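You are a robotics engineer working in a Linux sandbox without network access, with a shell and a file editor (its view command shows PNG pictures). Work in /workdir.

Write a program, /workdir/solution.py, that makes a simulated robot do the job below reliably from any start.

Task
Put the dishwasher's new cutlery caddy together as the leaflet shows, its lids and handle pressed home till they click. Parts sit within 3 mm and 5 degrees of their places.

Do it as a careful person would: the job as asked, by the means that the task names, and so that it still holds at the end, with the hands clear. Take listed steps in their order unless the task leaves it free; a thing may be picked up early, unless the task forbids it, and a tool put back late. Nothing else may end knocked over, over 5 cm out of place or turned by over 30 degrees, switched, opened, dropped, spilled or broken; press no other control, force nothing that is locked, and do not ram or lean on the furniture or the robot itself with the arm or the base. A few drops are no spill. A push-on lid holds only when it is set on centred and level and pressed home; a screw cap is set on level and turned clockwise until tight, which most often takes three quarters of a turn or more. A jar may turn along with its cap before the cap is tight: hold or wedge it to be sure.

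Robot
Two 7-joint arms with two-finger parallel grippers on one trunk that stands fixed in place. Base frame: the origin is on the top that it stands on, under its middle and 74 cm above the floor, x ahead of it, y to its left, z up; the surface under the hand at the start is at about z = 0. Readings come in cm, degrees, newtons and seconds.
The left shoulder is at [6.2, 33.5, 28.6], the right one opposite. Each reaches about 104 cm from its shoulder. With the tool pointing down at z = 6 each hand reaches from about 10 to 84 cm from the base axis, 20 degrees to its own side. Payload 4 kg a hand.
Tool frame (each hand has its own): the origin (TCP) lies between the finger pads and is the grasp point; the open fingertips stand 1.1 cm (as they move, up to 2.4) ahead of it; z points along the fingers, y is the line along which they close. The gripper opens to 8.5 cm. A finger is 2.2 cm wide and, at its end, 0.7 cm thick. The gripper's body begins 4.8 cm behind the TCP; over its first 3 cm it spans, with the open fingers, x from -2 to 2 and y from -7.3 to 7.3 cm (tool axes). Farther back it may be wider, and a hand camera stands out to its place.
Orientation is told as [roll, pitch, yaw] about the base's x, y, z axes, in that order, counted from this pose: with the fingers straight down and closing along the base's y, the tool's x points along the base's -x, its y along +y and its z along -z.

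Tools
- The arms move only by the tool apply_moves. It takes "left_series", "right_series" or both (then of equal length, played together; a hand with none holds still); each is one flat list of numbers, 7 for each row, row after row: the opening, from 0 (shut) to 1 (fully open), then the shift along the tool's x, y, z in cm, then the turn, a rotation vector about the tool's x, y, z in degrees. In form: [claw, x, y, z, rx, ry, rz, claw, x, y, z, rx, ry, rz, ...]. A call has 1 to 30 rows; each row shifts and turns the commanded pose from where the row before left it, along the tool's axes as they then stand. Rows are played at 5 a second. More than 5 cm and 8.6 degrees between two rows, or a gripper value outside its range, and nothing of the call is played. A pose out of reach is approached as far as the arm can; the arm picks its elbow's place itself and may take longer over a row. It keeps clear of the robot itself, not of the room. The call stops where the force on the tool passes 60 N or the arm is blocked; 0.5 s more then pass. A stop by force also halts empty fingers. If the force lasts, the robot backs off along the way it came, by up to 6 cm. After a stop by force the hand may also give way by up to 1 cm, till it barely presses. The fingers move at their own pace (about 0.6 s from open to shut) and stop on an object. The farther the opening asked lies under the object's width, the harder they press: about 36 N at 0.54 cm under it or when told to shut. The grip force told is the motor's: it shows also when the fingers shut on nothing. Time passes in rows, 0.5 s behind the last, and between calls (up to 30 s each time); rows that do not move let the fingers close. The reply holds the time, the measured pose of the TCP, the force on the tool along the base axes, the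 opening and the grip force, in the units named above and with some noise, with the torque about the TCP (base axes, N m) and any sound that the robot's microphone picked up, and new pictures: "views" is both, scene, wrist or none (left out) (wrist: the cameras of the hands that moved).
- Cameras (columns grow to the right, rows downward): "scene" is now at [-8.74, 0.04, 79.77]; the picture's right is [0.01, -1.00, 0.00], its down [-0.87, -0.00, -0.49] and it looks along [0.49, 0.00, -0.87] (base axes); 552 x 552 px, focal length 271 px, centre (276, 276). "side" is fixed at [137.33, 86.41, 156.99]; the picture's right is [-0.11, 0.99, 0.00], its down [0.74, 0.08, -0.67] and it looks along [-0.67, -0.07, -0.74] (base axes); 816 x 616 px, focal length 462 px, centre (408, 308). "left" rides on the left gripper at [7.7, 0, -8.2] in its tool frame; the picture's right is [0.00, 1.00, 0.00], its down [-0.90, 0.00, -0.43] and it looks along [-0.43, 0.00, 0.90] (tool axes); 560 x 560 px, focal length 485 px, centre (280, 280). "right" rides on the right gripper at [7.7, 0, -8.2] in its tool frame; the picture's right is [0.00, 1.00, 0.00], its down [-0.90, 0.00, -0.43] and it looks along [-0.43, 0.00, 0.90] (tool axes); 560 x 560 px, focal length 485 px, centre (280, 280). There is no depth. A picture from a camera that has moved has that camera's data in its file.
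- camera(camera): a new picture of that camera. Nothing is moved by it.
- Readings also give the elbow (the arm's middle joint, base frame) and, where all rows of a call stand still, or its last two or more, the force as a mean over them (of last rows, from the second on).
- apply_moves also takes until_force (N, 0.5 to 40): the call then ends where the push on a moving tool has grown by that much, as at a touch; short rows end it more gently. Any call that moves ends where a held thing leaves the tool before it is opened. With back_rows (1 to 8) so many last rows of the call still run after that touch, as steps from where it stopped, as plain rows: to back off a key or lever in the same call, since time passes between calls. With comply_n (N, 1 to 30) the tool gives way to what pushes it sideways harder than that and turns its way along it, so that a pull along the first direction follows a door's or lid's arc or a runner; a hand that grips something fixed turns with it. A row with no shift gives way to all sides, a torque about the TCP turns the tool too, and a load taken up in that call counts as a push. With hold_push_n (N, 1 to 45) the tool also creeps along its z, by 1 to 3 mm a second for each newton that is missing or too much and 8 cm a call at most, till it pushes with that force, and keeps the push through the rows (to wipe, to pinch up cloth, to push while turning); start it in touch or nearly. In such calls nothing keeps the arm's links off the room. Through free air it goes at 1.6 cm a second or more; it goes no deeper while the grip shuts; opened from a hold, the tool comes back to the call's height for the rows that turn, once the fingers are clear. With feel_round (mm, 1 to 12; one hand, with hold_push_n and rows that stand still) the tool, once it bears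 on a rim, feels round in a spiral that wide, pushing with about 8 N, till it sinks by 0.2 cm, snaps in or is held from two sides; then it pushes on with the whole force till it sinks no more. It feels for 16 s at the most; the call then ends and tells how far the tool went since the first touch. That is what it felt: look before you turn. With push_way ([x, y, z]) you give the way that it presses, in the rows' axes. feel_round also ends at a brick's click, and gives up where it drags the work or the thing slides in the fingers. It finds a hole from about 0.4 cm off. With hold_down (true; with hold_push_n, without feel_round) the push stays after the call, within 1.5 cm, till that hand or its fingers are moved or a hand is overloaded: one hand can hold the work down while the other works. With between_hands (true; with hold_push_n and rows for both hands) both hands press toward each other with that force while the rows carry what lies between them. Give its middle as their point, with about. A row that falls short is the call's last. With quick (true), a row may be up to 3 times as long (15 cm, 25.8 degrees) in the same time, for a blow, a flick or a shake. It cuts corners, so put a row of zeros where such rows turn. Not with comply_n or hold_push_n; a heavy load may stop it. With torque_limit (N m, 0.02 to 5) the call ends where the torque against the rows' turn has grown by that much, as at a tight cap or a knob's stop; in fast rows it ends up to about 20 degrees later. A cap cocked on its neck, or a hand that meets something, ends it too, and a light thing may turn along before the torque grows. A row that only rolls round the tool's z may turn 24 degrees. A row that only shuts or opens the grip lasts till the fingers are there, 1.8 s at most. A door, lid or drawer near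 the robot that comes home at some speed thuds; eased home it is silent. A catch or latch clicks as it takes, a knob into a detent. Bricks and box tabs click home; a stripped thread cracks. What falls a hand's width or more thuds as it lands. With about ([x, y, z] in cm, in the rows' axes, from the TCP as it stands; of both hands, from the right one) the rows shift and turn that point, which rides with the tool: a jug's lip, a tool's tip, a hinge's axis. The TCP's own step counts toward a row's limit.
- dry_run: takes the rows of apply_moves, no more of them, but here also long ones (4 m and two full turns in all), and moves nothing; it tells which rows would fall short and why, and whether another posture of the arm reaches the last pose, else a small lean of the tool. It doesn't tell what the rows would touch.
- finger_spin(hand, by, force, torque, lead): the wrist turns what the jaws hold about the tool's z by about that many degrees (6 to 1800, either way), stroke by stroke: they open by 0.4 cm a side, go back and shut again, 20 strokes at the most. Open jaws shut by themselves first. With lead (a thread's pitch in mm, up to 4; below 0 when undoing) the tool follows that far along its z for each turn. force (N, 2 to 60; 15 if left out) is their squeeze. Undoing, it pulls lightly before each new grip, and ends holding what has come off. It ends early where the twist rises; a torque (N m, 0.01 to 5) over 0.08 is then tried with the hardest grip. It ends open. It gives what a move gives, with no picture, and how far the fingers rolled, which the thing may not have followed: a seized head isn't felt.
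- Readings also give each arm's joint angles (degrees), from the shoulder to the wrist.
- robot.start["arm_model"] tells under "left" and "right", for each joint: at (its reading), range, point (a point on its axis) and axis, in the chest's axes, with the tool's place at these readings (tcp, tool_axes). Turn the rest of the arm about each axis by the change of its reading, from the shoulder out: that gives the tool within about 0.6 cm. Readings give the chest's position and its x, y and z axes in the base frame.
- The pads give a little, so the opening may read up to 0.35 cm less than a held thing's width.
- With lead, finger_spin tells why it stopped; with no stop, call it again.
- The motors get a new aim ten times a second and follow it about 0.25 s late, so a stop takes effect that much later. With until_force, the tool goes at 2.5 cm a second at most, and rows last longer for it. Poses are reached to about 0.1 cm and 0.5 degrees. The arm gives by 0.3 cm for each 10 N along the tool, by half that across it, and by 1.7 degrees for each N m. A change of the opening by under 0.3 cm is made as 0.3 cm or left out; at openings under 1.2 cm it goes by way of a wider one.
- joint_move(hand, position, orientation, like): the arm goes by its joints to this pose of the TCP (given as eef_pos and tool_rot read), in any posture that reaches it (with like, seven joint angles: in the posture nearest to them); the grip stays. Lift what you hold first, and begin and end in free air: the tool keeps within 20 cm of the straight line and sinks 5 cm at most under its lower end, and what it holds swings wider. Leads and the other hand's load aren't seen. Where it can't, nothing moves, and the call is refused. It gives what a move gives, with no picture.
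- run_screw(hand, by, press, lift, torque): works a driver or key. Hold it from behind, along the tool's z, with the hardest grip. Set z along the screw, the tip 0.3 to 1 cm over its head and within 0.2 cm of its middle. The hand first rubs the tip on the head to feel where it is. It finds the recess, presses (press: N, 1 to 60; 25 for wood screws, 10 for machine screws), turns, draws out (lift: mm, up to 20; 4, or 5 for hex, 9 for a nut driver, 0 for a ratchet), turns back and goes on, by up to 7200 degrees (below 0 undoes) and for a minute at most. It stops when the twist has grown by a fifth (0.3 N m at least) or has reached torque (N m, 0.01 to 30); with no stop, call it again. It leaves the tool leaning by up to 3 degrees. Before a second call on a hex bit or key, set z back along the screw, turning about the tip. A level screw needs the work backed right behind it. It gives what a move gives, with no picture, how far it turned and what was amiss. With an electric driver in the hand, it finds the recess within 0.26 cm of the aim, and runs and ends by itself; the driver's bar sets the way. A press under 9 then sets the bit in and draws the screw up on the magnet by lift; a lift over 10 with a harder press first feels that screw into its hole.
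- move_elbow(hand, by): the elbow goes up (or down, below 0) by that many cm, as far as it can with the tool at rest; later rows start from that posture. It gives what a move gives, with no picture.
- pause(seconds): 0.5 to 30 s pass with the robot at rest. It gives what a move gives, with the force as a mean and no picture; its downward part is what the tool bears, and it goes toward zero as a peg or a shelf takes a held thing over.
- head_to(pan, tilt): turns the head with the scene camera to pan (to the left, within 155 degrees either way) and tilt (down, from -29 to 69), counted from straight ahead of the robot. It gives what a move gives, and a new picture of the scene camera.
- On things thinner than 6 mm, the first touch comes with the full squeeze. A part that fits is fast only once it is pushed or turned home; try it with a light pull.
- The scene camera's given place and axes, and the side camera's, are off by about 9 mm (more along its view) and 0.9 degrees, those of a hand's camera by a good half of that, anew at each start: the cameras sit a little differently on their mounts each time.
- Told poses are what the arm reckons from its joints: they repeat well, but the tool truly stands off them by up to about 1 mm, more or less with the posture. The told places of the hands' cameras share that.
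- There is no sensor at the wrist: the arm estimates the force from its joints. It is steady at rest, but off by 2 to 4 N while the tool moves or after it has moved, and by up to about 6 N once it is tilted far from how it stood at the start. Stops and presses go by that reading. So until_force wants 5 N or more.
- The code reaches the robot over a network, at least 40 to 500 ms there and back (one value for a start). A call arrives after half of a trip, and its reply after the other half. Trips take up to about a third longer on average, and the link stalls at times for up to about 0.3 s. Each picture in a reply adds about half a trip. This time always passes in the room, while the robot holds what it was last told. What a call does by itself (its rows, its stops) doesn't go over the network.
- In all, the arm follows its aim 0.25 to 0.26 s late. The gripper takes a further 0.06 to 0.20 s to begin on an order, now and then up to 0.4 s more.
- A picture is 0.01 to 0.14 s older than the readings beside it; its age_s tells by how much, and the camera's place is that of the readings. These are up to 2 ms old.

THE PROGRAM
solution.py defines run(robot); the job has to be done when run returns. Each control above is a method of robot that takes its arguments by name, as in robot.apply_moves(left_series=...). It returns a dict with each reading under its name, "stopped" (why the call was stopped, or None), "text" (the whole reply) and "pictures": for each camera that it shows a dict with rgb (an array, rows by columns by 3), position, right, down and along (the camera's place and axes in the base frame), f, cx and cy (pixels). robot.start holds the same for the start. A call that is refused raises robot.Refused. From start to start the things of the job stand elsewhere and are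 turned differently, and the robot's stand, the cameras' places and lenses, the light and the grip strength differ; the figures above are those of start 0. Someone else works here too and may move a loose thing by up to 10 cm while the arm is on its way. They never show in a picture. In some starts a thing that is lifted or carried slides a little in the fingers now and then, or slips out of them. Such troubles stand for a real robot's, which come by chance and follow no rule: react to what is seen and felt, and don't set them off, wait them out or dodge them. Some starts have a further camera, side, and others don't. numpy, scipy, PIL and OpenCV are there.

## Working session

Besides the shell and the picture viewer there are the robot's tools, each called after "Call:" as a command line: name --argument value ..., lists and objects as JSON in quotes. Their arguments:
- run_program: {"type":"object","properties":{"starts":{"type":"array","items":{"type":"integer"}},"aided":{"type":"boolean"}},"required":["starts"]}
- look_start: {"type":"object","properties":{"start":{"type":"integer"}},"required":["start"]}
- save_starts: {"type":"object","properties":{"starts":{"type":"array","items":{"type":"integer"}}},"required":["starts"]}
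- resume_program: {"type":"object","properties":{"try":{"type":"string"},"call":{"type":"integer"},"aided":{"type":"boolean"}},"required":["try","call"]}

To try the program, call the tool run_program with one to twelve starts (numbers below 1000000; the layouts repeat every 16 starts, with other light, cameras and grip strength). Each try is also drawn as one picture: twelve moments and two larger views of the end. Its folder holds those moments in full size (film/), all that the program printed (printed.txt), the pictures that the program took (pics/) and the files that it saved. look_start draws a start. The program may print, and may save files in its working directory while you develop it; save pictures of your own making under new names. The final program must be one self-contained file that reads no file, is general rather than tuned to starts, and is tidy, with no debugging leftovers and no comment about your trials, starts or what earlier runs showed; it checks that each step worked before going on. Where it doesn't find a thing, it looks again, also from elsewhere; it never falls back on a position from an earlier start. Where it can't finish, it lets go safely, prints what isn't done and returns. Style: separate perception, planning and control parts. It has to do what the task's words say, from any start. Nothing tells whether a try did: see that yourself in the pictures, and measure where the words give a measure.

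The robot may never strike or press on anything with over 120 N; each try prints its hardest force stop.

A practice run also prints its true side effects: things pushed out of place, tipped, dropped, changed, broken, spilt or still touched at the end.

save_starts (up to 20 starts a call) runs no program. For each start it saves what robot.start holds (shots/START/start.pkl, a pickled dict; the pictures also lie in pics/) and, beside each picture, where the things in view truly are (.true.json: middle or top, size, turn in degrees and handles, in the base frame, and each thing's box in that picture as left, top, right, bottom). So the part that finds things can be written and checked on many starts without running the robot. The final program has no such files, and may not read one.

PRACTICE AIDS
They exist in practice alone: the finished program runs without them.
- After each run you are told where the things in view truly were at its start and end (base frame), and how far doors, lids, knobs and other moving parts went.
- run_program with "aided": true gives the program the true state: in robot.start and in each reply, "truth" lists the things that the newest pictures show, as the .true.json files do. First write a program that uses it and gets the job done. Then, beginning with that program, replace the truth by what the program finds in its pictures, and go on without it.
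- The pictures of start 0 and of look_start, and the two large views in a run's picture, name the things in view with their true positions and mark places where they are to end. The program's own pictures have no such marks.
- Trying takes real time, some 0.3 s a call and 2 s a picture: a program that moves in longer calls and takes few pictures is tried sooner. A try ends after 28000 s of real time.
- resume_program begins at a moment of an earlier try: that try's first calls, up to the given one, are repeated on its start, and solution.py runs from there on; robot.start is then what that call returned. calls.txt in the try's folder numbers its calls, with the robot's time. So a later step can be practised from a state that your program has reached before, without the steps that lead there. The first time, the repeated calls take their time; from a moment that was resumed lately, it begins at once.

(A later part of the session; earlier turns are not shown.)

```bash
cd /workdir && cat src/c_perception.py
```

```text
# ----------------------------------------------------------------------------------------------
# Perception: measuring in pictures
# ----------------------------------------------------------------------------------------------

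class View:
    """A picture, where it was taken from and the boxes known to stand in the way."""

    def __init__(self, picture, mount=np.eye(4), screens=()):
        self.rgb = picture["rgb"].astype(np.float32)
        self.focal = float(picture["f"])
        self.centre = np.array([picture["cx"], picture["cy"]], float) - 0.5
        self.told = frame(picture["position"])
        axes = np.column_stack([picture["right"], picture["down"], picture["along"]])
        self.told[:3, :3] = Rotation.from_matrix(axes).as_matrix()
        self.pose = self.told @ mount
        self.screens = list(screens)
        self._channels = {}

    def channel(self, colour):
        """The picture with its colours weighted so or, without weights, with all three of them."""
        if colour not in self._channels:
            self._channels[colour] = self.rgb @ np.array(colour, np.float32) if colour else 20 * np.log(self.rgb + 25)
        return self._channels[colour]

    def pixels(self, points, pose=None):
        seen = place(inverse(self.pose if pose is None else pose), points)
        return self.centre + self.focal * seen[..., :2] / np.maximum(seen[..., 2:], 0.1)

    def on_plane(self, pixels, height):
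        """Where the rays through these pixels meet a level plane."""
        flat = (np.asarray(pixels, float) - self.centre) / self.focal
        rays = np.concatenate([flat, np.ones_like(flat[..., :1])], -1) @ self.pose[:3, :3].T
        return self.pose[:3, 3] + rays * (height - self.pose[2, 3]) / np.minimum(rays[..., 2:], -0.05)

    def shows(self, points, screens=(), border=3):
        """Whether each point is in the picture and not hidden."""
        pixels = self.pixels(points)
        shown = ((pixels > border) & (pixels < np.array(self.rgb.shape[1::-1]) - 1 - border)).all(-1)
        for box in [*self.screens, *screens]:
            shown &= ~box.hides(self.pose[:3, 3], points)
        return shown

    def sample(self, image, pixels):
        pixels = pixels.astype(np.float32)
        return cv2.remap(image, pixels[..., 0], pixels[..., 1], cv2.INTER_LINEAR, borderMode=cv2.BORDER_REPLICATE)


@dataclass
class Sighting:
    """A fitted pose, the share of the visible outline that lies on edges, and how much was visible."""
    pose: np.ndarray
    support: float
    points: int


def visible_outline(view, shape, pose, screens):
    """The outline points that a view shows: in the part's frame, as pixels, and their inward normals."""
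    rows = shape.outline.rows
    to_eye = place(inverse(pose), view.pose[:3, 3]) - rows[:, :3]
    to_eye /= np.linalg.norm(to_eye, axis=1, keepdims=True)
    facing, beyond, into_hole = (rows[:, 9:].reshape(-1, 3, 3) * to_eye[:, None]).sum(2).T
    rows = rows[(facing > 0) & (beyond <= 0) & (np.abs(into_hole) >= 0.45 * np.linalg.norm(rows[:, 15:], axis=1))]
    rows = rows[view.shows(place(pose, rows[:, :3]), [*screens, *(box.moved(pose) for box in shape.screens)])]
    pixels, ahead, inside = (view.pixels(place(pose, rows[:, :3] + step))
                             for step in (0, 0.01 * rows[:, 3:6], 0.01 * rows[:, 6:9]))
    normals = (ahead - pixels) @ [[0, 1], [-1, 0]]
    normals /= np.linalg.norm(normals, axis=1, keepdims=True) + 1e-12
    normals *= np.sign(((inside - pixels) * normals).sum(1, keepdims=True))
    return rows[:, :3], pixels, normals


def find_edges(view, colour, pixels, normals, reach):
    """The offset along each normal to the best edge within reach at which a colour rises, and how clear that edge is."""
    if not len(pixels):
        return np.zeros(0), np.zeros(0)
    step, pad = 0.25, 10
    offsets = np.arange(-round(reach / step) - pad, round(reach / step) + pad + 1) * step
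    line = pixels[:, None] + offsets[None, :, None] * normals[:, None]
    along = (normals @ [[0, 1], [-1, 0]])[:, None]
    profile = np.mean([view.sample(view.channel(colour), line + k * along) for k in (-1.5, -0.5, 0.5, 1.5)], 0)
    slope = ndimage.gaussian_filter1d(profile, 0.7 / step, axis=1, order=1) / step
    if not colour:
        slope = 2 * np.linalg.norm(slope, axis=2)
    before, middle, after = (slope[:, pad + k:slope.shape[1] - pad + k] for k in (-1, 0, 1))
    offsets = offsets[pad:-pad]
    merit = np.where((middle >= before) & (middle > after), middle, 0) * np.exp(-(offsets / reach) ** 2)
    best = np.arange(len(pixels)), merit.argmax(1)
    bend = np.minimum(before[best] - 2 * middle[best] + after[best], -1e-6)
    offset = offsets[best[1]] + step * np.clip((before[best] - after[best]) / (2 * bend), -1, 1)
    strength = np.where(merit[best] > 0, middle[best], 0)
    return offset, strength ** 2 / (strength ** 2 + 3.0 ** 2)


def fit_pose(shape, views, guess, spread, screens=(), reach=6.0, start=None):
    """Fits a part's outline to the edges in some views.

    spread tells how far the pose may lie from the guess, along and about the part's own axes.
    """
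    spread = np.append(spread, 0.3)
    state = np.zeros(7)     # shift, turn, and the pixels by which the part's colour bleeds outward
    if start is not None:
        state[:6] = np.concatenate([place(inverse(guess), start[:3, 3]), turn_between(guess, start)])
    nudges = np.diag([1e-3] * 3 + [1e-2] * 3 + [1e-2])

    def pose_of(values):
        return guess @ frame(values[:3], values[3:6])

    def matches(radius):
        found = []
        for view in views:
            points, pixels, normals = visible_outline(view, shape, pose_of(state), screens)
            offset, clarity = find_edges(view, shape.colour, pixels, normals, radius)
            found.append((view, points, pixels + offset[:, None] * normals, normals, clarity))
        return found

    def misses(values, found):
        pose = pose_of(values)
        return np.concatenate([((view.pixels(place(pose, points)) - edges) * normals).sum(1) - values[6]
                               for view, points, edges, normals, _ in found])

    for radius in np.geomspace(reach, 1.75, max(2, round(2.2 * np.log2(reach)))):
        found = matches(radius)
        clarity = np.concatenate([match[4] for match in found])
        scale = max(0.45, radius / 4)
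        for _ in range(4):
            miss = misses(state, found)
            slopes = np.column_stack([(misses(state + n, found) - miss) / n.sum() for n in nudges])
            weight = clarity / (1 + (miss / scale) ** 2) / (2.0 * scale) ** 2
            state -= np.linalg.solve(slopes.T @ (weight[:, None] * slopes) + np.diag(spread ** -2.0),
                                     slopes.T @ (weight * miss) + state / spread ** 2)
    found = matches(2.5)
    agree = np.concatenate([match[4] for match in found]) * np.exp(-(misses(state, found) / 1.2) ** 2)
    return Sighting(pose_of(state), float(agree.sum() / max(len(agree), 12)), len(agree))


def doubled(directions):
    """Directions in a plane with their angles doubled, so that opposite ones become the same."""
    first, second = np.moveaxis(directions, -1, 0)
    return np.stack([first ** 2 - second ** 2, 2 * first * second], -1)


def edge_directions(image, faint=6.0):
    """An image's slopes along its rows and columns, all about equally long unless faint; doubled if it has colours."""
    slope = np.stack([ndimage.gaussian_filter(image, 0.8, order=order, axes=(0, 1)) for order in ((1, 0), (0, 1))], -1)
    if image.ndim == 3:
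        slope, faint = doubled(slope).sum(2), faint / 2
    return slope / (np.linalg.norm(slope, axis=-1, keepdims=True) + faint)


def match_edges(slope, spots, normals, size):
    """How well edges through these cells, counted from a centre, fit the slopes around every centre."""
    stencil = np.zeros((2 * size + 1, 2 * size + 1, 2), np.float32)
    np.add.at(stencil, tuple(np.round(spots).astype(int).T + size), normals / len(spots))
    return cv2.matchTemplate(slope, stencil, cv2.TM_CCORR)


def scan_plane(view, shape, plane, radius, headings, cell=0.12, count=1, screens=()):
    """The likeliest poses of a part whose top face lies in a plane, around its origin, with their scores."""
    rows = shape.outline.rows
    rows = rows[(rows[:, 11] > 0.01) & (rows[:, 14] <= 0.01) & (rows[:, 2] > -0.5)]
    inward = rows[:, 6:8] / np.linalg.norm(rows[:, 6:8], axis=1, keepdims=True)
    size = int(np.linalg.norm(rows[:, :2], axis=1).max() / cell) + 2
    ticks = np.arange(-int(radius / cell) - size, int(radius / cell) + size + 1) * cell
    grid = np.stack([*np.meshgrid(ticks, ticks, indexing="ij"), np.zeros((len(ticks),) * 2)], -1)
    blur = max(0.3, 0.4 * cell * view.focal / distance(view.pose, plane))
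    flat = view.sample(cv2.GaussianBlur(view.channel(shape.colour), (0, 0), blur), view.pixels(place(plane, grid)))
    slope = edge_directions(flat)
    shown = view.shows(place(plane, grid[::3, ::3]), screens, border=1)
    slope *= shown.repeat(3, 0).repeat(3, 1)[:len(ticks), :len(ticks), None]
    best = np.full((len(ticks) - 2 * size,) * 2, -1.0)
    turned = np.zeros_like(best)
    for angle in headings:
        turn = frame(turn=(0, 0, angle))[:2, :2]
        normals = inward @ turn.T if shape.colour else doubled(inward @ turn.T)
        score = match_edges(slope, rows[:, :2] @ turn.T / cell, normals, size)
        turned[score > best] = angle
        best = np.maximum(best, score)
    peaks = np.argwhere(best == ndimage.maximum_filter(best, int(4.0 / cell)))
    peaks = sorted(map(tuple, peaks), key=lambda peak: -best[peak])[:count]
    return [(best[i, j], plane @ frame(grid[i + size, j + size], (0, 0, turned[i, j]))) for i, j in peaks]


def tab_share(view, shape, pose):
    """How well the lid's colour fills the place where its tab should hide the holes."""
    tab = [(x, y, 1.45) for x in np.linspace(-1.35, 1.35, 28) for y in (-0.1, 0.1)]
    return np.percentile(view.sample(view.channel(shape.colour), view.pixels(place(pose, [tab]))), 15)


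def refine(shape, view, rough, screens=(), rises=(0,), radius=1.2):
    """The best fit among starts at several heights, and for a lid at several tilts, around a rough pose."""
    tips = [(0, 0, 0)]
    if shape in LIDS:
        rises = (-0.8, 0, 0.8)
        tips += [(11 * np.cos(angle), 11 * np.sin(angle), 0) for angle in np.arange(8) * np.pi / 4]
    starts = []
    for rise, tip in itertools.product(rises, tips):
        plane = level(rough) @ frame(turn=tip)
        plane[:3, 3] = view.on_plane(view.pixels(rough[:3, 3]), rough[2, 3] + rise)
        starts += scan_plane(view, shape, plane, radius, np.arange(-3, 4) * shape.heading_step / 2, screens=screens)
    starts.sort(key=lambda start: -start[0])
    reach = 8 if shape is HANDLE else 3.5
    fits = [fit_pose(shape, [view], pose, shape.spread, screens, reach) for _, pose in starts[:3]]
    best = max(fits, key=lambda fit: fit.support)
    if shape in LIDS:
        other = fit_pose(shape, [view], best.pose @ frame(turn=(0, 0, 90)), shape.spread, screens, reach)
        best = max(best, other, key=lambda fit: tab_share(view, shape, fit.pose))
    return best


def search(shape, view, middle, radius, screens=(), count=1, rises=(0,)):
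    """The upright parts of one kind that a view shows around a place, best first."""
    plane = frame((*middle[:2], BOARD_TOP + shape.height))
    headings = np.arange(-90, 0 if shape in LIDS else 90, shape.heading_step)
    cell = 0.12 if shape in LIDS else 0.2
    found = [refine(shape, view, pose, screens, rises)
             for score, pose in scan_plane(view, shape, plane, radius, headings, cell, count, screens) if score > 0.12]
    return sorted(found, key=lambda sighting: -sighting.support)


def texture(view):
    """A picture's fine detail, at about the same strength everywhere."""
    light = np.log(view.rgb + 12)
    detail = cv2.GaussianBlur(light, (0, 0), 0.8) - cv2.GaussianBlur(light, (0, 0), 3)
    return detail / (np.sqrt(cv2.GaussianBlur((detail ** 2).sum(-1), (0, 0), 2.5))[..., None] + 0.03)


def surface_points(views, range_):
    """Points on what the first view shows, from the depths at which views from close beside it agree with it."""
    first, textures = views[0], [texture(view) for view in views]
    lens = np.array([[first.focal, 0, first.centre[0]], [0, first.focal, first.centre[1]], [0, 0, 1]])
    nearness = np.arange(0.75 / range_, 1.8 / range_, 0.15 / first.focal)
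    costs = []
    for near in nearness:
        differences = []
        for view, detail in zip(views[1:], textures[1:]):
            step = inverse(view.pose) @ first.pose
            warp = lens @ (step[:3, :3] + np.outer(step[:3, 3], (0, 0, near))) @ np.linalg.inv(lens)
            moved = cv2.warpPerspective(detail, warp, detail.shape[1::-1], flags=cv2.INTER_LINEAR | cv2.WARP_INVERSE_MAP)
            differences.append(np.minimum(cv2.transform(cv2.absdiff(moved, textures[0]), np.ones((1, 3))), 1))
        costs.append(cv2.GaussianBlur(np.mean(differences, 0), (0, 0), 2)[::3, ::3].copy())
    costs = np.array(costs)
    best = costs.argmin(0).clip(1, len(costs) - 2)
    before, least, after = (np.take_along_axis(costs, best[None] + k, 0)[0] for k in (-1, 0, 1))
    between_steps = np.clip((before - after) / np.maximum(2 * (before + after - 2 * least), 1e-6), -1, 1)
    depth = 1 / np.interp(best + between_steps, np.arange(len(costs)), nearness)
    rival = np.where(np.abs(np.arange(len(costs))[:, None, None] - best) > 4, costs, np.inf).min(0)
    rows, columns = 3 * np.indices(best.shape)
    rays = np.stack([columns, rows, np.ones_like(rows)], -1) @ np.linalg.inv(lens).T
    return place(first.pose, (rays * depth[..., None])[least < 0.8 * rival])


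def inside_any(boxes, points, margin):
    return np.any([box.grown(margin).contains(points) for box in boxes], axis=0)


def main_axes(points):
    """The frame in the middle of some points whose x runs along them and whose z stands out of them."""
    axes = np.linalg.eigh(np.cov(points.T))[1]
    return from_axes(axes[:, 1], axes[:, 0], points.mean(0))


def clusters(points, half, count):
    """The frames of the boxes of this size that hold the most points and have the fewest just outside."""
    for _ in range(count):
        found = []
        for seed in points[::max(1, len(points) // 60)]:
            held = np.linalg.norm(points - seed, axis=1) < 1.2 + 1.5 * half[2]
            for share in (0.3, 0.6, 1, 1):
                if held.sum() < 20:
                    break
                pose = main_axes(points[held])
                held = Box(pose, np.maximum(share * half, half[2])).contains(points)
            else:
                around = Box(pose, half + (0, 1, 0.8)).contains(points)
                found.append((2 * held.sum() - around.sum(), pose, around))
        if not found:
            return
        _, pose, around = max(found, key=lambda entry: entry[0])
        yield pose, place(inverse(pose), points[around])
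        points = points[~around]


def leaning_sheet(points, ys, height=27.0):
    """The slab under the leaflet's face if some points show it: a broad plane that leans away from the robot."""
    for plane, own in clusters(points, np.array([25, 25, 0.3]), 1):
        normal = plane[:3, 2] * np.sign(plane[2, 2])
        if len(own) > 600 and own[:, 1].std() > 3 and normal[0] < -0.75 and normal[2] > 0.4:
            face = from_axes(unit(np.cross(normal, UP)), normal, plane[:3, 3])
            return Box.spanning((np.array([0, height]) - face[2, 3]) / face[2, 0], ys - face[1, 3], (-20, 0)).moved(face)
    return None


def tinted(shape, view, points):
    """Those points that have about a part's colour."""
    tint = cv2.GaussianBlur(np.min([view.channel(weights) for weights in FALLEN[shape].tints], 0), (0, 0), 1)
    return points[ndimage.map_coordinates(tint, view.pixels(points).T[::-1], order=1, mode="nearest") > 0]


def plate_poses(shape, view, points, screens):
    """Rough poses of a divider or lid, from flat patches among some points and the pattern of its holes."""
    look, eye = FALLEN[shape], view.pose[:3, 3]
    half = look.pattern.length / 2
    headings = np.arange(0, 90 if shape in LIDS else 180, 0.75 * look.pattern.heading_step)
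    scans = []
    for plane, _ in clusters(points, np.array([half, half, 0.25]), 6):
        facing = plane[:3, 2] @ unit(eye - plane[:3, 3])
        if abs(facing) > 0.3:
            plane = plane @ frame(turn=(180 * (facing < 0), 0, 0))
            scans += scan_plane(view, look.pattern, plane, 0.7 * half + 1, headings, 0.12, 2, screens)
    return [pose @ inverse(side) for _, pose in sorted(scans, key=lambda scan: -scan[0])[:3] for side in look.sides]


def handle_poses(points):
    """Rough poses of the handle, from long thin clusters among some points and the points that its legs would hold."""
    bar = HANDLE.solids[0]
    for line, own in clusters(points, np.array([1.4 * bar.half[0], 0.9, 0.9]), 4):
        first, last = np.percentile(own[:, 0], (1, 99))
        if last - first > 0.6 * bar.half[0]:
            alongs = np.arange(min(first + bar.half[0], last - bar.half[0]) - 1, max(first + bar.half[0], last - bar.half[0]) + 1, 0.3)
            for roll in range(0, 360, 15):
                poses = [line @ frame((along, 0, 0), (roll, 0, 0)) @ inverse(bar.pose) for along in alongs]
                yield max(poses, key=lambda pose: inside_any(HANDLE.solids, place(inverse(pose), points), 0.4).sum())


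def locate(shape, views, points, guess, screens):
    """A part in any pose, from some views and from points that no known thing accounts for; None if it isn't there."""
    look, reach = FALLEN[shape], 10 if shape is HANDLE else 4

    def score(fit):
        """How many of the points a pose holds, less those that it narrowly misses."""
        held, near = (inside_any(look.model.solids, place(inverse(fit.pose), points), gap).sum() for gap in (0.3, 1.2))
        return replace(fit, points=max(0, 2 * held - near))

    def fits(some, starts):
        found = [score(fit_pose(look.model, some, start, (1, 1, 1, 8, 8, 8), screens, reach)) for start in starts]
        return sorted(found, key=lambda fit: -fit.support * (fit.points + 30))

    rough = handle_poses(points) if shape is HANDLE else plate_poses(shape, views[0], points, screens)
    best = fits(views, [fit.pose for fit in fits(views[::2], [guess, *rough])[:4]])[0]
    hops = [look.sides[0][:3, :2] @ np.multiply(hop, look.pitch) for hop in itertools.product((0, 1, -1), repeat=2)]
    best = fits(views, [best.pose @ frame(hop) for hop in hops])[0]
    return replace(best, pose=turned_like(best.pose, guess)) if best.support > 0.5 and best.points > 50 else None


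def unbroken_top(view, shape, pose, shell):
    """Whether a divider's top edge shows as a line that is all along about as bright as the shell's rim."""
    rim = [(x, y, 0) for x in (-5.75, 5.75) for y in np.linspace(-11, 11, 30)]
    top = [(x * shape.length, 0, 0) for x in np.linspace(-0.46, 0.46, 60)]
    rim, top = view.sample(view.channel((1, 1, 1)), view.pixels([place(shell, rim), place(pose, top)]))
    return np.percentile(top, 20) > 0.75 * np.median(rim)


def held_lid(shape, view, expected, closing, opening):
    """A lid in fingers that close along its x (0) or y (1). It may have slid down, along them or round."""
    pinched, free = np.eye(3)[[closing, 1 - closing]]
    model, spread = OVER_CADDY[shape], (0.08, 0.03, 0.15, 0.3, 1, 0.3)
    if closing == 0:
        spread = (0.03, 0.01, 0.15, 1, 0.3, 2)
        model = replace(model, outline=model.outline.squeezed(opening / (2 * TAB.half[0] + PAD_GIVE)))

    def best(alongs, tips):
        starts = [shifted(expected, z=-slide) @ frame(along * free, tip * pinched)
                  for slide, along, tip in itertools.product(np.arange(-0.2, 1.3, 0.2), alongs, tips)]
        fits = [fit_pose(model, [view], pose, spread, reach=5) for pose in starts]
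        return max(fits, key=lambda fit: fit.support - 0.05 * distance(fit.pose, expected))
    sighting = best([0], [0])
    return sighting if sighting.support > 0.6 else best(np.arange(-3, 4) * 0.25, np.arange(-2, 3) * 6)


def calibrate_camera(views, shell_poses):
    """How a hand camera sits on its mount, and the shell's pose, from the shell as seen from several sides."""
    corners = np.array([(x, y, 0) for x in (-5.9, 5.9) for y in (-11.9, 0, 11.9)])
    seen = [view.pixels(place(pose, corners)) for view, pose in zip(views, shell_poses)]
    guess = level(shell_poses[0])
    spread = np.array([0.4] * 3 + [0.5] * 3 + [3, 3, 3, 0.05, 0.05, 3] + [0.03] * 3 * len(views))

    def misses(values):
        mount, shell = frame(values[:3], values[3:6]), guess @ frame(values[6:9], values[9:12])
        errors = [view.pixels(place(shell, corners), shifted(view.told, *sag) @ mount) - pixels
                  for view, pixels, sag in zip(views, seen, values[12:].reshape(-1, 3))]
        return np.concatenate([np.ravel(errors) / 0.15, values / spread])

    result = least_squares(misses, np.zeros(len(spread)), x_scale=spread)
    values = result.x
    misfit = float(np.sqrt(np.mean(result.fun ** 2)))
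    return frame(values[:3], values[3:6]), level(guess @ frame(values[6:9], values[9:12])), misfit
```

```bash
cd /workdir && cat src/d_grasps.py src/e_planning.py
```

```text
# ----------------------------------------------------------------------------------------------
# Planning: the ways to hold a part
# ----------------------------------------------------------------------------------------------

@dataclass(eq=False)
class Grasp:
    pose: np.ndarray        # of the tool in the part's frame, with the fingers shut
    width: float
    opening: float          # of the fingers as they come and go
    depth: float            # how far they reach over the part
    cost: float
    final: bool = False     # whether the part can be set in when it is held so
    skew: float = 0.0       # by how much the fingers turn the part as they shut

    @property
    def flat(self):
        """Whether the fingertips go down to what the part lies on."""
        return self.depth < 0.5

    def entry(self):
        """The pose to which the tool comes with open fingers."""
        if self.final:
            return self.pose
        pivot = frame((0, 0, finger_reach(self.width) - self.depth / 2), (self.skew, 0, 0))
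        return self.pose @ pivot @ frame((0, 0, self.depth / 2 - finger_reach(self.opening)))

    def approach(self):
        return [backed(self.entry, by) for by in (0.5 * self.flat, 1, 2.5, 5, 8, 11)]


def pointing_down(position, bearing, lean=0.0):
    """The tool pose with the camera's side toward a bearing and the fingers leaning toward that side."""
    return frame(position, (0, 0, bearing)) @ frame(turn=(180, 0, 0)) @ frame(turn=(0, lean, 0))


def from_the_top(top, tips, width, opening, bearing=0, cost=0.0):
    """Grasps, straight and leaning, with the fingers between two heights in a part's frame."""
    middle, grasps = (top + tips) / 2, []
    for lean, turn in itertools.product(range(-30, 31, 6), (0, 180)):
        slant = np.radians(abs(lean))
        beyond = (middle - tips - 1.1 * np.sin(slant)) / np.cos(slant)
        pose = backed(pointing_down((0, 0, middle), bearing + turn, lean), finger_reach(width) - beyond)
        grasps.append(Grasp(pose, width, opening, top - tips, cost + (lean / 15) ** 2, final=True))
    return sorted(grasps, key=lambda grasp: grasp.cost)


FINAL_GRASPS = {
    **dict.fromkeys(SLOTS, from_the_top(0, -3.4, 0.4, 2.2)),
    **dict.fromkeys(LIDS, from_the_top(1.5, 0.2, 0.5, 2.0) + from_the_top(1.5, 0.2, 3.1, 4.6, bearing=90, cost=2)),
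    HANDLE: from_the_top(0, -2.9, 1.6, 4.0)}


def pinches(box, axis):
    """Grasps across one axis of a box, from all round, that give the pads enough to hold."""
    closing, first, second = np.eye(3)[[axis, (axis + 1) % 3, (axis + 2) % 3]]
    width = 2 * box.half[axis]
    pad = np.array([(x, 0, -z) for x in np.linspace(-1, 1, 9) for z in np.arange(0.05, 3, 0.1)])
    for angle in np.radians(np.arange(0, 360, 22.5)):
        way = np.cos(angle) * first + np.sin(angle) * second
        side = np.cross(closing, way)
        span = max(np.abs(side) @ box.half - 1.1, 0)
        for offset in np.linspace(-span, span, 2 * int(np.ceil(span / 2.2)) + 1):
            start = box.pose[:3, 3] + offset * side - 30 * way
            enters, leaves = box.crossing(start, way)
            for depth in (0.7, 1.4, 2.6):
                tips = from_axes(closing, way, start + (enters + depth) * way)
                area = 6.6 * (np.abs(place(inverse(box.pose) @ tips, pad)) < box.half).all(1).mean()
                if area < 1.0 or depth > leaves - enters + 1.0:
                    continue
                lever = np.linalg.norm(tips[:2, 3])
                for skew in (0, 22, -22, 44, -44) if width < 1 and depth == 1.4 else (0,):
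                    opening = width / np.cos(np.radians(skew)) + depth * np.tan(np.radians(abs(skew))) + 1.8
                    for turn in (0, 180):
                        yield Grasp(backed(tips, finger_reach(width)) @ frame(turn=(0, 0, turn)), width, opening, depth,
                                    1 + 4 / area + lever / 10 + (skew / 22) ** 2, skew=skew)


def hooks(shape, slant=np.radians(30)):
    """Grasps on a divider that lies flat: one finger on its end, the edge of the other in the mouth of a slot."""
    slots, slotted_side = SLOTS[shape]
    half, rise = shape.solids[0].half[::2]
    width = (half - slots[-1] - SLOT_HALF) / np.cos(slant)
    for end, face, turn in itertools.product((1, -1), repeat=3):
        mouth = np.array([end * (slots[-1] + SLOT_HALF), slotted_side * rise, 0])
        closing = np.array([end * np.cos(slant), -slotted_side * np.sin(slant), 0])
        outward = np.array([end * np.sin(slant), slotted_side * np.cos(slant), 0])
        middle = frame((0, 0, -rise), (90, 0, 0)) @ from_axes(turn * closing, face * UP, mouth + closing * width / 2 + 0.83 * outward)
        yield Grasp(backed(middle, finger_reach(width) - 0.15), width - 0.15, width + 2.0, 0.35, 4)


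@functools.cache
def catches(shape):
    """The other grasps by which a part can be taken up, however it lies; the best first."""
    grasps = [grasp for box in shape.solids for axis in range(3) if box.half[axis] < 3 for grasp in pinches(box, axis)
              if clearance(grasp.approach[:3], hand_boxes(grasp.opening), shape.solids) > 0.2
              and clearance([grasp.pose], finger_boxes(grasp.width + 0.4), shape.solids) > 0.1]
    return sorted(grasps + (list(hooks(shape)) if shape in SLOTS else []), key=lambda grasp: grasp.cost)


def leaves_room(held, grasp, margin=1.0):
    """Whether a second hand can come to a grasp while the first one holds the part."""
    holder = [box.moved(held.pose) for box in hand_boxes(held.opening)]
    return clearance(grasp.approach, hand_boxes(grasp.opening), holder) > margin


def leads_on(shape, held):
    """Whether a part that is held so can be set in, by this hand or by the other."""
    return held.final or any(leaves_room(held, grasp) for grasp in FINAL_GRASPS[shape])


def successors(shape, held):
    """The grasps with which the other hand may take a part over: final ones, or else such as lead on to one."""
    if leads_on(shape, replace(held, final=False)):
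        return [grasp for grasp in FINAL_GRASPS[shape] if leaves_room(held, grasp)][:12]
    firm = (grasp for grasp in catches(shape) if grasp.depth > 1 and not grasp.skew)
    return list(itertools.islice((grasp for grasp in firm if leaves_room(held, grasp) and leads_on(shape, grasp)), 12))


def closing_axis(grip):
    """The part's axis along which the fingers close, from its pose in the tool's frame."""
    return int(np.abs(grip[1, :3]).argmax())


def jaws_aligned(grip):
    """A part's pose in the tool's frame once the jaws have centred it and squared it up."""
    closing = grip[:3, closing_axis(grip)]
    aligned = swung(closing, (0, np.sign(closing[1]), 0), grip[:3, 3]) @ grip
    aligned[1, 3] = 0
    return aligned


# ----------------------------------------------------------------------------------------------
# Planning: what is where, and how the arms get there
# ----------------------------------------------------------------------------------------------

UPPER_ARM, FOREARM, WRIST_IN_TOOL = 42.1, 31.4, (0, 0, -31.0)

# The leaflet's steps: each part's seat in the shell's frame, whose y runs along the shell.
STEPS = (
    [(LONG_DIVIDER, frame((0, 0, -0.05), (0, 0, 90)))]
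    + [(CROSS_DIVIDER, frame((0, row * CELL_PITCH, -0.05))) for row in (0, 1, -1)]
    + [(BLUE_LID, frame((2.9 * side, row * CELL_PITCH, 0.3))) for side in (1, -1) for row in (-0.5, 0.5)]
    + [(ORANGE_LID, frame((2.9 * side, -1.5 * side * CELL_PITCH, 0.3))) for side in (1, -1)]
    + [(HANDLE, frame((0, 0, 7.7), (0, 0, 90)))])


@dataclass(eq=False)
class Part:
    shape: Shape
    pose: np.ndarray
    upright: bool = True    # whether it stands on the board or the table as it did at first

    def boxes(self):
        model = FALLEN[self.shape].model if self.shape in SLOTS else self.shape
        return [box.moved(self.pose) for box in model.solids]

    def moved(self, pose):
        return Part(self.shape, pose @ self.pose, upright=False)

    def face(self):
        return self.pose @ FALLEN[self.shape].sides[0]

    def stance(self):
        """Its pose without the lean that its clips allow."""
        return level(self.pose) if self.upright and self.shape in CLIPS else self.pose

    def lowest(self):
        return corners_of(self.boxes())[:, 2].min()


class Bench:
    """What is known of the table: the shell, the loose parts and, in the shell's frame, the fitted ones."""

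    def __init__(self, shoulders):
        self.shell = None
        self.loose, self.fitted = [], []
        self.back = 42.0        # up to this distance ahead the table is known to hold only parts
        self.sides = np.array([-90.0, 90.0])    # between which the leaflet stands
        self.leaflet = None     # the slab under its face, once that has been seen
        self.clutter = np.zeros((0, 3))     # points on unknown things round the part that was last studied
        self.fixtures = [Box.spanning((x - 5, x + 5), (y - 5, y + 5), (0, z + 6))
                         for x, y, z in [*shoulders, (0, 0, 40)]]

    def note_shell(self, pose):
        if not self.shell:
            self.sides = pose[1, 3] + np.array([-31, 31])
        self.shell = Part(SHELL, frame(pose[:3, 3], (0, 0, wrapped(heading(pose), 180))))

    def note(self, part):
        self.loose.append(part)
        if part.upright and part.shape in CLIPS:
            self.fixtures += [box.moved(part.stance()) for box in CLIPS[part.shape]]
            self.back = max(self.back, corners_of(part.boxes())[:, 0].max() + 3)

    def forget(self, part):
        self.loose = [other for other in self.loose if other is not part]

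    def has_room(self, part):
        """Whether a part could be where it seems to be without running through a known thing."""
        known = self.boxes() + (self.shell.boxes() if part.upright else [])
        return (all(distance(other.pose, part.pose) > 2 for other in self.loose if other.shape is part.shape)
                and clearance([frame()], part.boxes(), known) > -0.39 and part.lowest() > -0.7)

    def on_caddy(self, part):
        return clearance([frame()], part.boxes(), self.shell.boxes()) < 0.3

    def covers(self):
        """The fitted lids and the handle, which hide parts of the caddy from above, in the shell's frame."""
        return [box for part in self.fitted if part.shape not in SLOTS for box in part.boxes()]

    def boxes(self, without=None):
        caddy = SHELL_WALLS + [box for part in self.fitted for box in part.boxes()]
        return ([box for part in self.loose if part is not without for box in part.boxes()]
                + ([box.moved(self.shell.pose) for box in caddy] if self.shell else []))

    def behind(self):
        """The room behind the parts, where the leaflet leans."""
        return self.leaflet or Box.spanning((0, 30), self.sides, (-20, 31)).moved(frame((self.back, 0, 0), (0, 30, 0)))

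    def obstacles(self, without=None):
        """All known things, with the clips and the robot's posts."""
        return self.boxes(without) + self.fixtures + [self.behind()]

    def unexplained(self, points, known):
        """Those points that lie neither on the table, the board or the leaflet nor on some known boxes."""
        if not self.leaflet:
            self.leaflet = leaning_sheet(points[self.behind().contains(points)], self.sides)
        points = points[(points[:, 2] > 0.25) & (np.abs(points[:, 2] - BOARD_TOP) > 0.2)]
        points = points[~inside_any([*known, *self.fixtures, SHELL_FLOOR.moved(self.shell.pose)], points, 0.45)]
        return points[~inside_any([self.leaflet], points, 0.3)] if self.leaflet else points


def ground(height):
    return Box.spanning((-50, 150), (-150, 150), (-50, height))


def posture(shoulder, tool):
    """The angles of an arm with its elbow up: its bearing, shoulder, elbow, wrist bend and wrist turn."""
    reach = place(tool, WRIST_IN_TOOL) - shoulder
    span = np.linalg.norm(reach)
    bearing = np.arctan2(reach[1], reach[0])
    elbow = np.arccos(np.clip((span ** 2 - UPPER_ARM ** 2 - FOREARM ** 2) / (2 * UPPER_ARM * FOREARM), -1, 1))
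    upper = np.arccos(reach[2] / span) - np.arctan2(FOREARM * np.sin(elbow), UPPER_ARM + FOREARM * np.cos(elbow))
    forearm = [*np.sin(upper + elbow) * np.array([np.cos(bearing), np.sin(bearing)]), np.cos(upper + elbow)]
    bend = np.arccos(np.clip(tool[:3, 2] @ forearm, -1, 1))
    twist = np.arctan2(tool[1, 0] + tool[0, 1], tool[0, 0] - tool[1, 1])
    return (*np.degrees([bearing, upper, elbow, bend]), wrapped(np.degrees(twist - bearing)))


def strain(shoulder, tool):
    """How awkward a pose is for an arm: 0 when easy, infinite when out of its reach."""
    bearing, upper, elbow, bend, turn = posture(shoulder, tool)
    if abs(bearing) > 115 or upper < -25 or not 25 < elbow < 142 or bend > 111 or abs(turn) > 150 or tool[2, 2] > 0.2:
        return np.inf
    excess = np.array([(15 - upper) / 10, (elbow - 132) / 10, (50 - elbow) / 15, (bend - 100) / 10,
                       (abs(turn) - 110) / 40, (tool[2, 2] + 0.5) * 2])
    return float((np.maximum(excess, 0) ** 2).sum() + 0.1 * (turn / 150) ** 2)


def limbs(shoulder, tool):
    """Points along an arm, from its shoulder to its hand."""
    bearing, upper = np.radians(posture(shoulder, tool)[:2])
    elbow = shoulder + UPPER_ARM * np.array([np.sin(upper) * np.cos(bearing), np.sin(upper) * np.sin(bearing), np.cos(upper)])
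    joints = np.array([shoulder, elbow, place(tool, WRIST_IN_TOOL), place(tool, (0, 0, -10))])
    return np.linspace(joints[:-1], joints[1:], 9).reshape(-1, 3)


def gap_between(first, second):
    return np.linalg.norm(first[:, None] - second, axis=2).min()


def crowding(first, second):
    """How much two arms are in each other's way: 0 when far apart, infinite when about to touch."""
    gap = gap_between(first, second)
    return np.inf if gap < 13 else max(0.0, (19 - gap) / 2) ** 2


def cheapest_first(ranked):
    """The options of a list that gives each with its cost, but for those that are out of the question."""
    return [option for cost, option in sorted(ranked, key=lambda entry: entry[0]) if cost < np.inf]


def between(shoulder, start, goal, arc):
    """Poses on the way to the goal, straight or in an arc round the shoulder, that keep the wrist in its range."""
    first, last = posture(shoulder, start), posture(shoulder, goal)
    swing = last[0] - first[0]
    spin = swing + last[4] - first[4]
    rest = turn_between(start, frame(turn=(0, 0, -spin)) @ goal)
    radii = [np.linalg.norm((place(pose, WRIST_IN_TOOL) - shoulder)[:2]) for pose in (start, goal)]
    length = max(distance(start, goal), np.radians(abs(swing)) * np.mean(radii) if arc else 0)
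    count = int(max(1, np.ceil(length / 4.5), np.ceil((abs(spin) + np.linalg.norm(rest)) / 8.4)))
    poses = []
    for share in np.arange(1, count + 1) / count:
        pose = frame(turn=(0, 0, share * spin)) @ start @ frame(turn=share * rest)
        pose[:3, 3] = start[:3, 3] + share * (goal[:3, 3] - start[:3, 3])
        if arc:
            wrist = place(frame(shoulder, (0, 0, first[0] + share * swing)), (np.interp(share, (0, 1), radii), 0, 0))
            pose[:2, 3] += (wrist - place(pose, WRIST_IN_TOOL))[:2]
        poses.append(pose)
    return poses


def routes(shoulder, start, goal, boxes, obstacles):
    """Ways up, across and down, each at the lowest height that leaves room under the hand and its load."""
    lowest = max(start[2, 3], goal[2, 3])
    for arc in (True, False):
        for height in np.arange(lowest, max(lowest + 1, 50), 1.0):
            above = at_height(start, height)
            across = [above] + between(shoulder, above, at_height(goal, height), arc)
            if clearance(across, boxes, obstacles + [ground(BOARD_TOP + HANDLE_HEIGHT)]) > 2.5:
                descent = [at_height(goal, z) for z in np.arange(goal[2, 3], height + 1, 2.0)]
                if clearance(descent, boxes, obstacles) > 0.8:
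                    yield across + [goal]
                break


def escapes(shoulder, start, boxes, obstacles, other_arm):
    """Short ways out of a tight spot that come no nearer to anything, those to the roomiest poses first."""
    def tightness(pose):
        return (min(strain(shoulder, pose), 15) + max(0, 19 - gap_between(limbs(shoulder, pose), other_arm))
                + 10 - 2 * clearance([pose], boxes, obstacles))

    plumb = swung(start[:3, 2], -UP, start[:3, 3]) @ start
    straighter = between(shoulder, start, plumb, arc=False)[:3][-1]
    margin, ranked = min(1.0, clearance([start], boxes, obstacles) - 0.05), []
    for pose, *shift in itertools.product((start, straighter), (-7, 0, 7), (-7, 0, 7), (0, 7)):
        poses = between(shoulder, start, shifted(pose, *shift), arc=False)
        if tightness(poses[-1]) < tightness(start) - 1 and clearance(poses, boxes, obstacles) > margin:
            ranked.append((tightness(poses[-1]) + np.linalg.norm(shift) / 20, poses))
    return cheapest_first(ranked)


def waiting_places(hand, bench):
    """Where a hand waits while the other works: far out at its side or, with a part, over the board."""
    (x, y), side = hand.shoulder[:2], np.sign(hand.shoulder[1])
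    spots = [(x + ahead, y + aside * side, 30) for ahead, aside in ((22, 46), (30, 30), (34, 18))]
    if hand.load:
        spots = [(41, bench.shell.pose[1, 3] + aside * side, 27) for aside in (25, 31, 37)]
    return [pointing_down(spot, bearing * side) for spot in spots for bearing in (0, 60)]


def aimed_at(tool, point, range_):
    """The tool pose, turned like the given one, whose camera has the point in the middle of its picture."""
    return shifted(tool, *(point - place(tool @ CAMERA_IN_TOOL, (0, 0, range_))))


def viewpoints(shoulder, other_arm, point, range_, wish):
    """Poses from which a hand's camera sees a point, by ease and by what a wish makes of turn, lean and eye."""
    bearing = np.degrees(np.arctan2(point[1] - shoulder[1], point[0] - shoulder[0]))
    ranked = []
    for spin, tip in itertools.product(range(-135, 136, 15), [*range(-60, -10, 10), *range(-10, 25, 5), *range(25, 90, 10)]):
        tool = aimed_at(pointing_down((0, 0, 0), bearing + spin, tip), point, range_)
        cost = strain(shoulder, tool) + wish(spin, tip, (tool @ CAMERA_IN_TOOL)[:3, 3])
        if cost < np.inf:
            ranked.append((cost + crowding(limbs(shoulder, tool), other_arm), tool))
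    return cheapest_first(ranked)


def from_above(turn=None, lean=25.0):
    """The wish for a view with the hand turned and leaning about so."""
    def wish(spin, tip, _):
        return ((tip - lean) / 20) ** 2 + (0 if turn is None else ((spin - turn) / 25) ** 2) if -10 <= tip <= 25 else np.inf
    return wish


def facing(part, screens, backdrop, other_eyes):
    """The wish for a free view down on a part's broad side, not against a backdrop and not from where other eyes were."""
    face, rows = part.face(), FALLEN[part.shape].model.outline.rows
    points = place(part.pose, rows[::len(rows) // 40, :3])
    others = np.array([unit(eye - face[:3, 3]) for eye in other_eyes])

    def wish(_, __, eye):
        sight = unit(eye - face[:3, 3])
        if sight[2] < 0.55:
            return np.inf
        hidden = np.any([box.hides(eye, points) for box in screens], axis=0).mean()
        beyond = points + (points - eye) * points[:, 2:] / (eye[2] - points[:, 2:])
        square_on = sight @ face[:3, 2]
        return (6 * hidden + 4 * backdrop.hides(eye, beyond).mean() + 12 * max(0, 0.8 - abs(square_on)) ** 2
                + (part.shape in LIDS and square_on < 0) + 100 * (np.maximum(0, others @ sight - 0.8) ** 2).sum())
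    return wish


def placing(shoulder, seat, grip):
    """Of a seat's two ways round, the one that is easier for the arm, and its strain."""
    def cost(pose):
        return strain(shoulder, shifted(pose @ inverse(grip), z=6))
    best = min(seat, seat @ frame(turn=(0, 0, 180)), key=cost)
    return best, cost(best)


def grasp_cost(hand, grasp, tool, seat, failures):
    """What speaks against taking a part with the tool at this pose, to bring it to its seat."""
    onward = placing(hand.shoulder, seat, inverse(grasp.pose))[1] if grasp.final else 6
    again = sum(distance(tool, failed) < 1.5 and angle_between(tool, failed) < 25 for failed in failures)
    return grasp.cost + strain(hand.shoulder, tool) + strain(hand.shoulder, backed(tool, 10)) + onward + 3 * again


def grasp_options(hands, bench, part, seat, failures):
    """The ways to take a part up from where it is, easiest first: each a hand and its grasp."""
    ranked = []
    for grasp in FINAL_GRASPS[part.shape] + ([] if part.upright else catches(part.shape)):
        tool = part.stance() @ grasp.entry
        if tool[2, 2] < -0.5:
            nearby = (np.linalg.norm(bench.clutter - place(tool, (0, 0, 1)), axis=1) < 3 + grasp.opening / 2).sum()
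            ranked += [(grasp_cost(hand, grasp, tool, seat, failures) + distance(frame(hand.shoulder), tool) / 15
                        + min(nearby / 10, 5), (hand, grasp)) for hand in hands]
    obstacles, floor = bench.obstacles(without=part), ground(min(BOARD_TOP, part.lowest() + 0.1))
    second_best = []
    for hand, grasp in cheapest_first(ranked):
        tool, boxes = part.stance() @ grasp.entry, hand_boxes(grasp.opening)
        poses = [shifted(tool, z=z) for z in range(0, 15, 2)] if part.upright else part.pose @ np.array(grasp.approach)
        if clearance([tool], boxes, [floor]) > -0.25 and clearance(poses, boxes, obstacles) > 0.25:
            if leads_on(part.shape, grasp):
                yield hand, grasp
            else:
                second_best.append((hand, grasp))
    yield from second_best


def way_out(tool, boxes, obstacles):
    """The direction in which a part that has just been gripped comes free best."""
    def room(way):
        out = [shifted(tool, *(by * way)) for by in (1, 2, 3.5, 5)]
        poses = out + [shifted(out[-1], z=z) for z in range(2, 14, 2)]
        return min(0.3, clearance(poses, boxes, obstacles)) + 0.1 * way[2]
    sideways = [unit((np.cos(angle), np.sin(angle), rise)) for angle in np.arange(8) * np.pi / 4 for rise in (2, 0.8, 0.3)]
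    return max([UP, -tool[:3, 2], *sideways], key=room)


def free_air(bench):
    """Places over the table at which to look at a part or pass it on, each with a cost if it is over the caddy."""
    return [((x, y, z), 2.0 * (np.linalg.norm((bench.shell.pose[:2, 3] - (x, y)) / (10, 16)) < 1))
            for x, y, z in itertools.product((24, 33, 42), (-18, 0, 18), (24, 32))]


def handovers(giver, taker, bench, seat, failures):
    """The ways to pass a held part on, easiest first: each a pose of the giving tool and the other's grasp."""
    held, ranked = giver.grasp, []
    turns = [frame(turn=(roll, 0, yaw)) @ frame(turn=(0, spin, 0))
             for roll, yaw, spin in itertools.product((-25, 0, 25), (-25, 0, 25), range(0, 360, 30))]
    for grasp in successors(giver.load.shape, held):
        line = unit(place(grasp.pose, WRIST_IN_TOOL) - place(held.pose, WRIST_IN_TOOL)) * np.sign(taker.shoulder[1])
        lined_up = inverse(from_axes(line, np.eye(3)[np.abs(line).argmin()], grasp.pose[:3, 3]))
        for (spot, risk), turn in itertools.product(free_air(bench), turns):
            pose = frame(spot) @ turn @ lined_up
            cost = strain(giver.shoulder, pose @ held.pose) + risk
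            if cost < np.inf:
                ranked.append((cost + grasp_cost(taker, grasp, pose @ grasp.entry, seat, failures), (pose, grasp)))
    obstacles = bench.obstacles()
    for pose, grasp in cheapest_first(ranked):
        apart = crowding(limbs(giver.shoulder, pose @ held.pose), limbs(taker.shoulder, pose @ grasp.entry)) < np.inf
        if apart and clearance(pose @ np.array(grasp.approach), hand_boxes(grasp.opening), obstacles) > 3:
            yield pose @ held.pose, grasp


def resting_places(hand, bench):
    """Tool poses just over free table at which a held part may be put down, nearest first."""
    obstacles, ranked = bench.obstacles(), []
    for x, y, bearing in itertools.product(range(18, 42, 5), range(-40, 41, 5), (0, 90, -90)):
        tool = pointing_down((x, y, 0), bearing)
        tool = shifted(tool, z=BOARD_TOP + 3 - hand.load.moved(tool).lowest())
        if clearance([shifted(tool, z=-3)], hand.boxes(), obstacles) > 2:
            ranked.append((strain(hand.shoulder, tool) + distance(tool, hand.pose) / 20, tool))
    return cheapest_first(ranked)


def tap_pattern(step, along, across):
    """Offsets along and across a part, nearest first, at which to feel for its way in."""
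    grid = itertools.product(range(-along, along + 1), range(-across, across + 1))
    return step * np.array(sorted(grid, key=lambda spot: (spot[0] / along) ** 2 + (spot[1] / across) ** 2))
```

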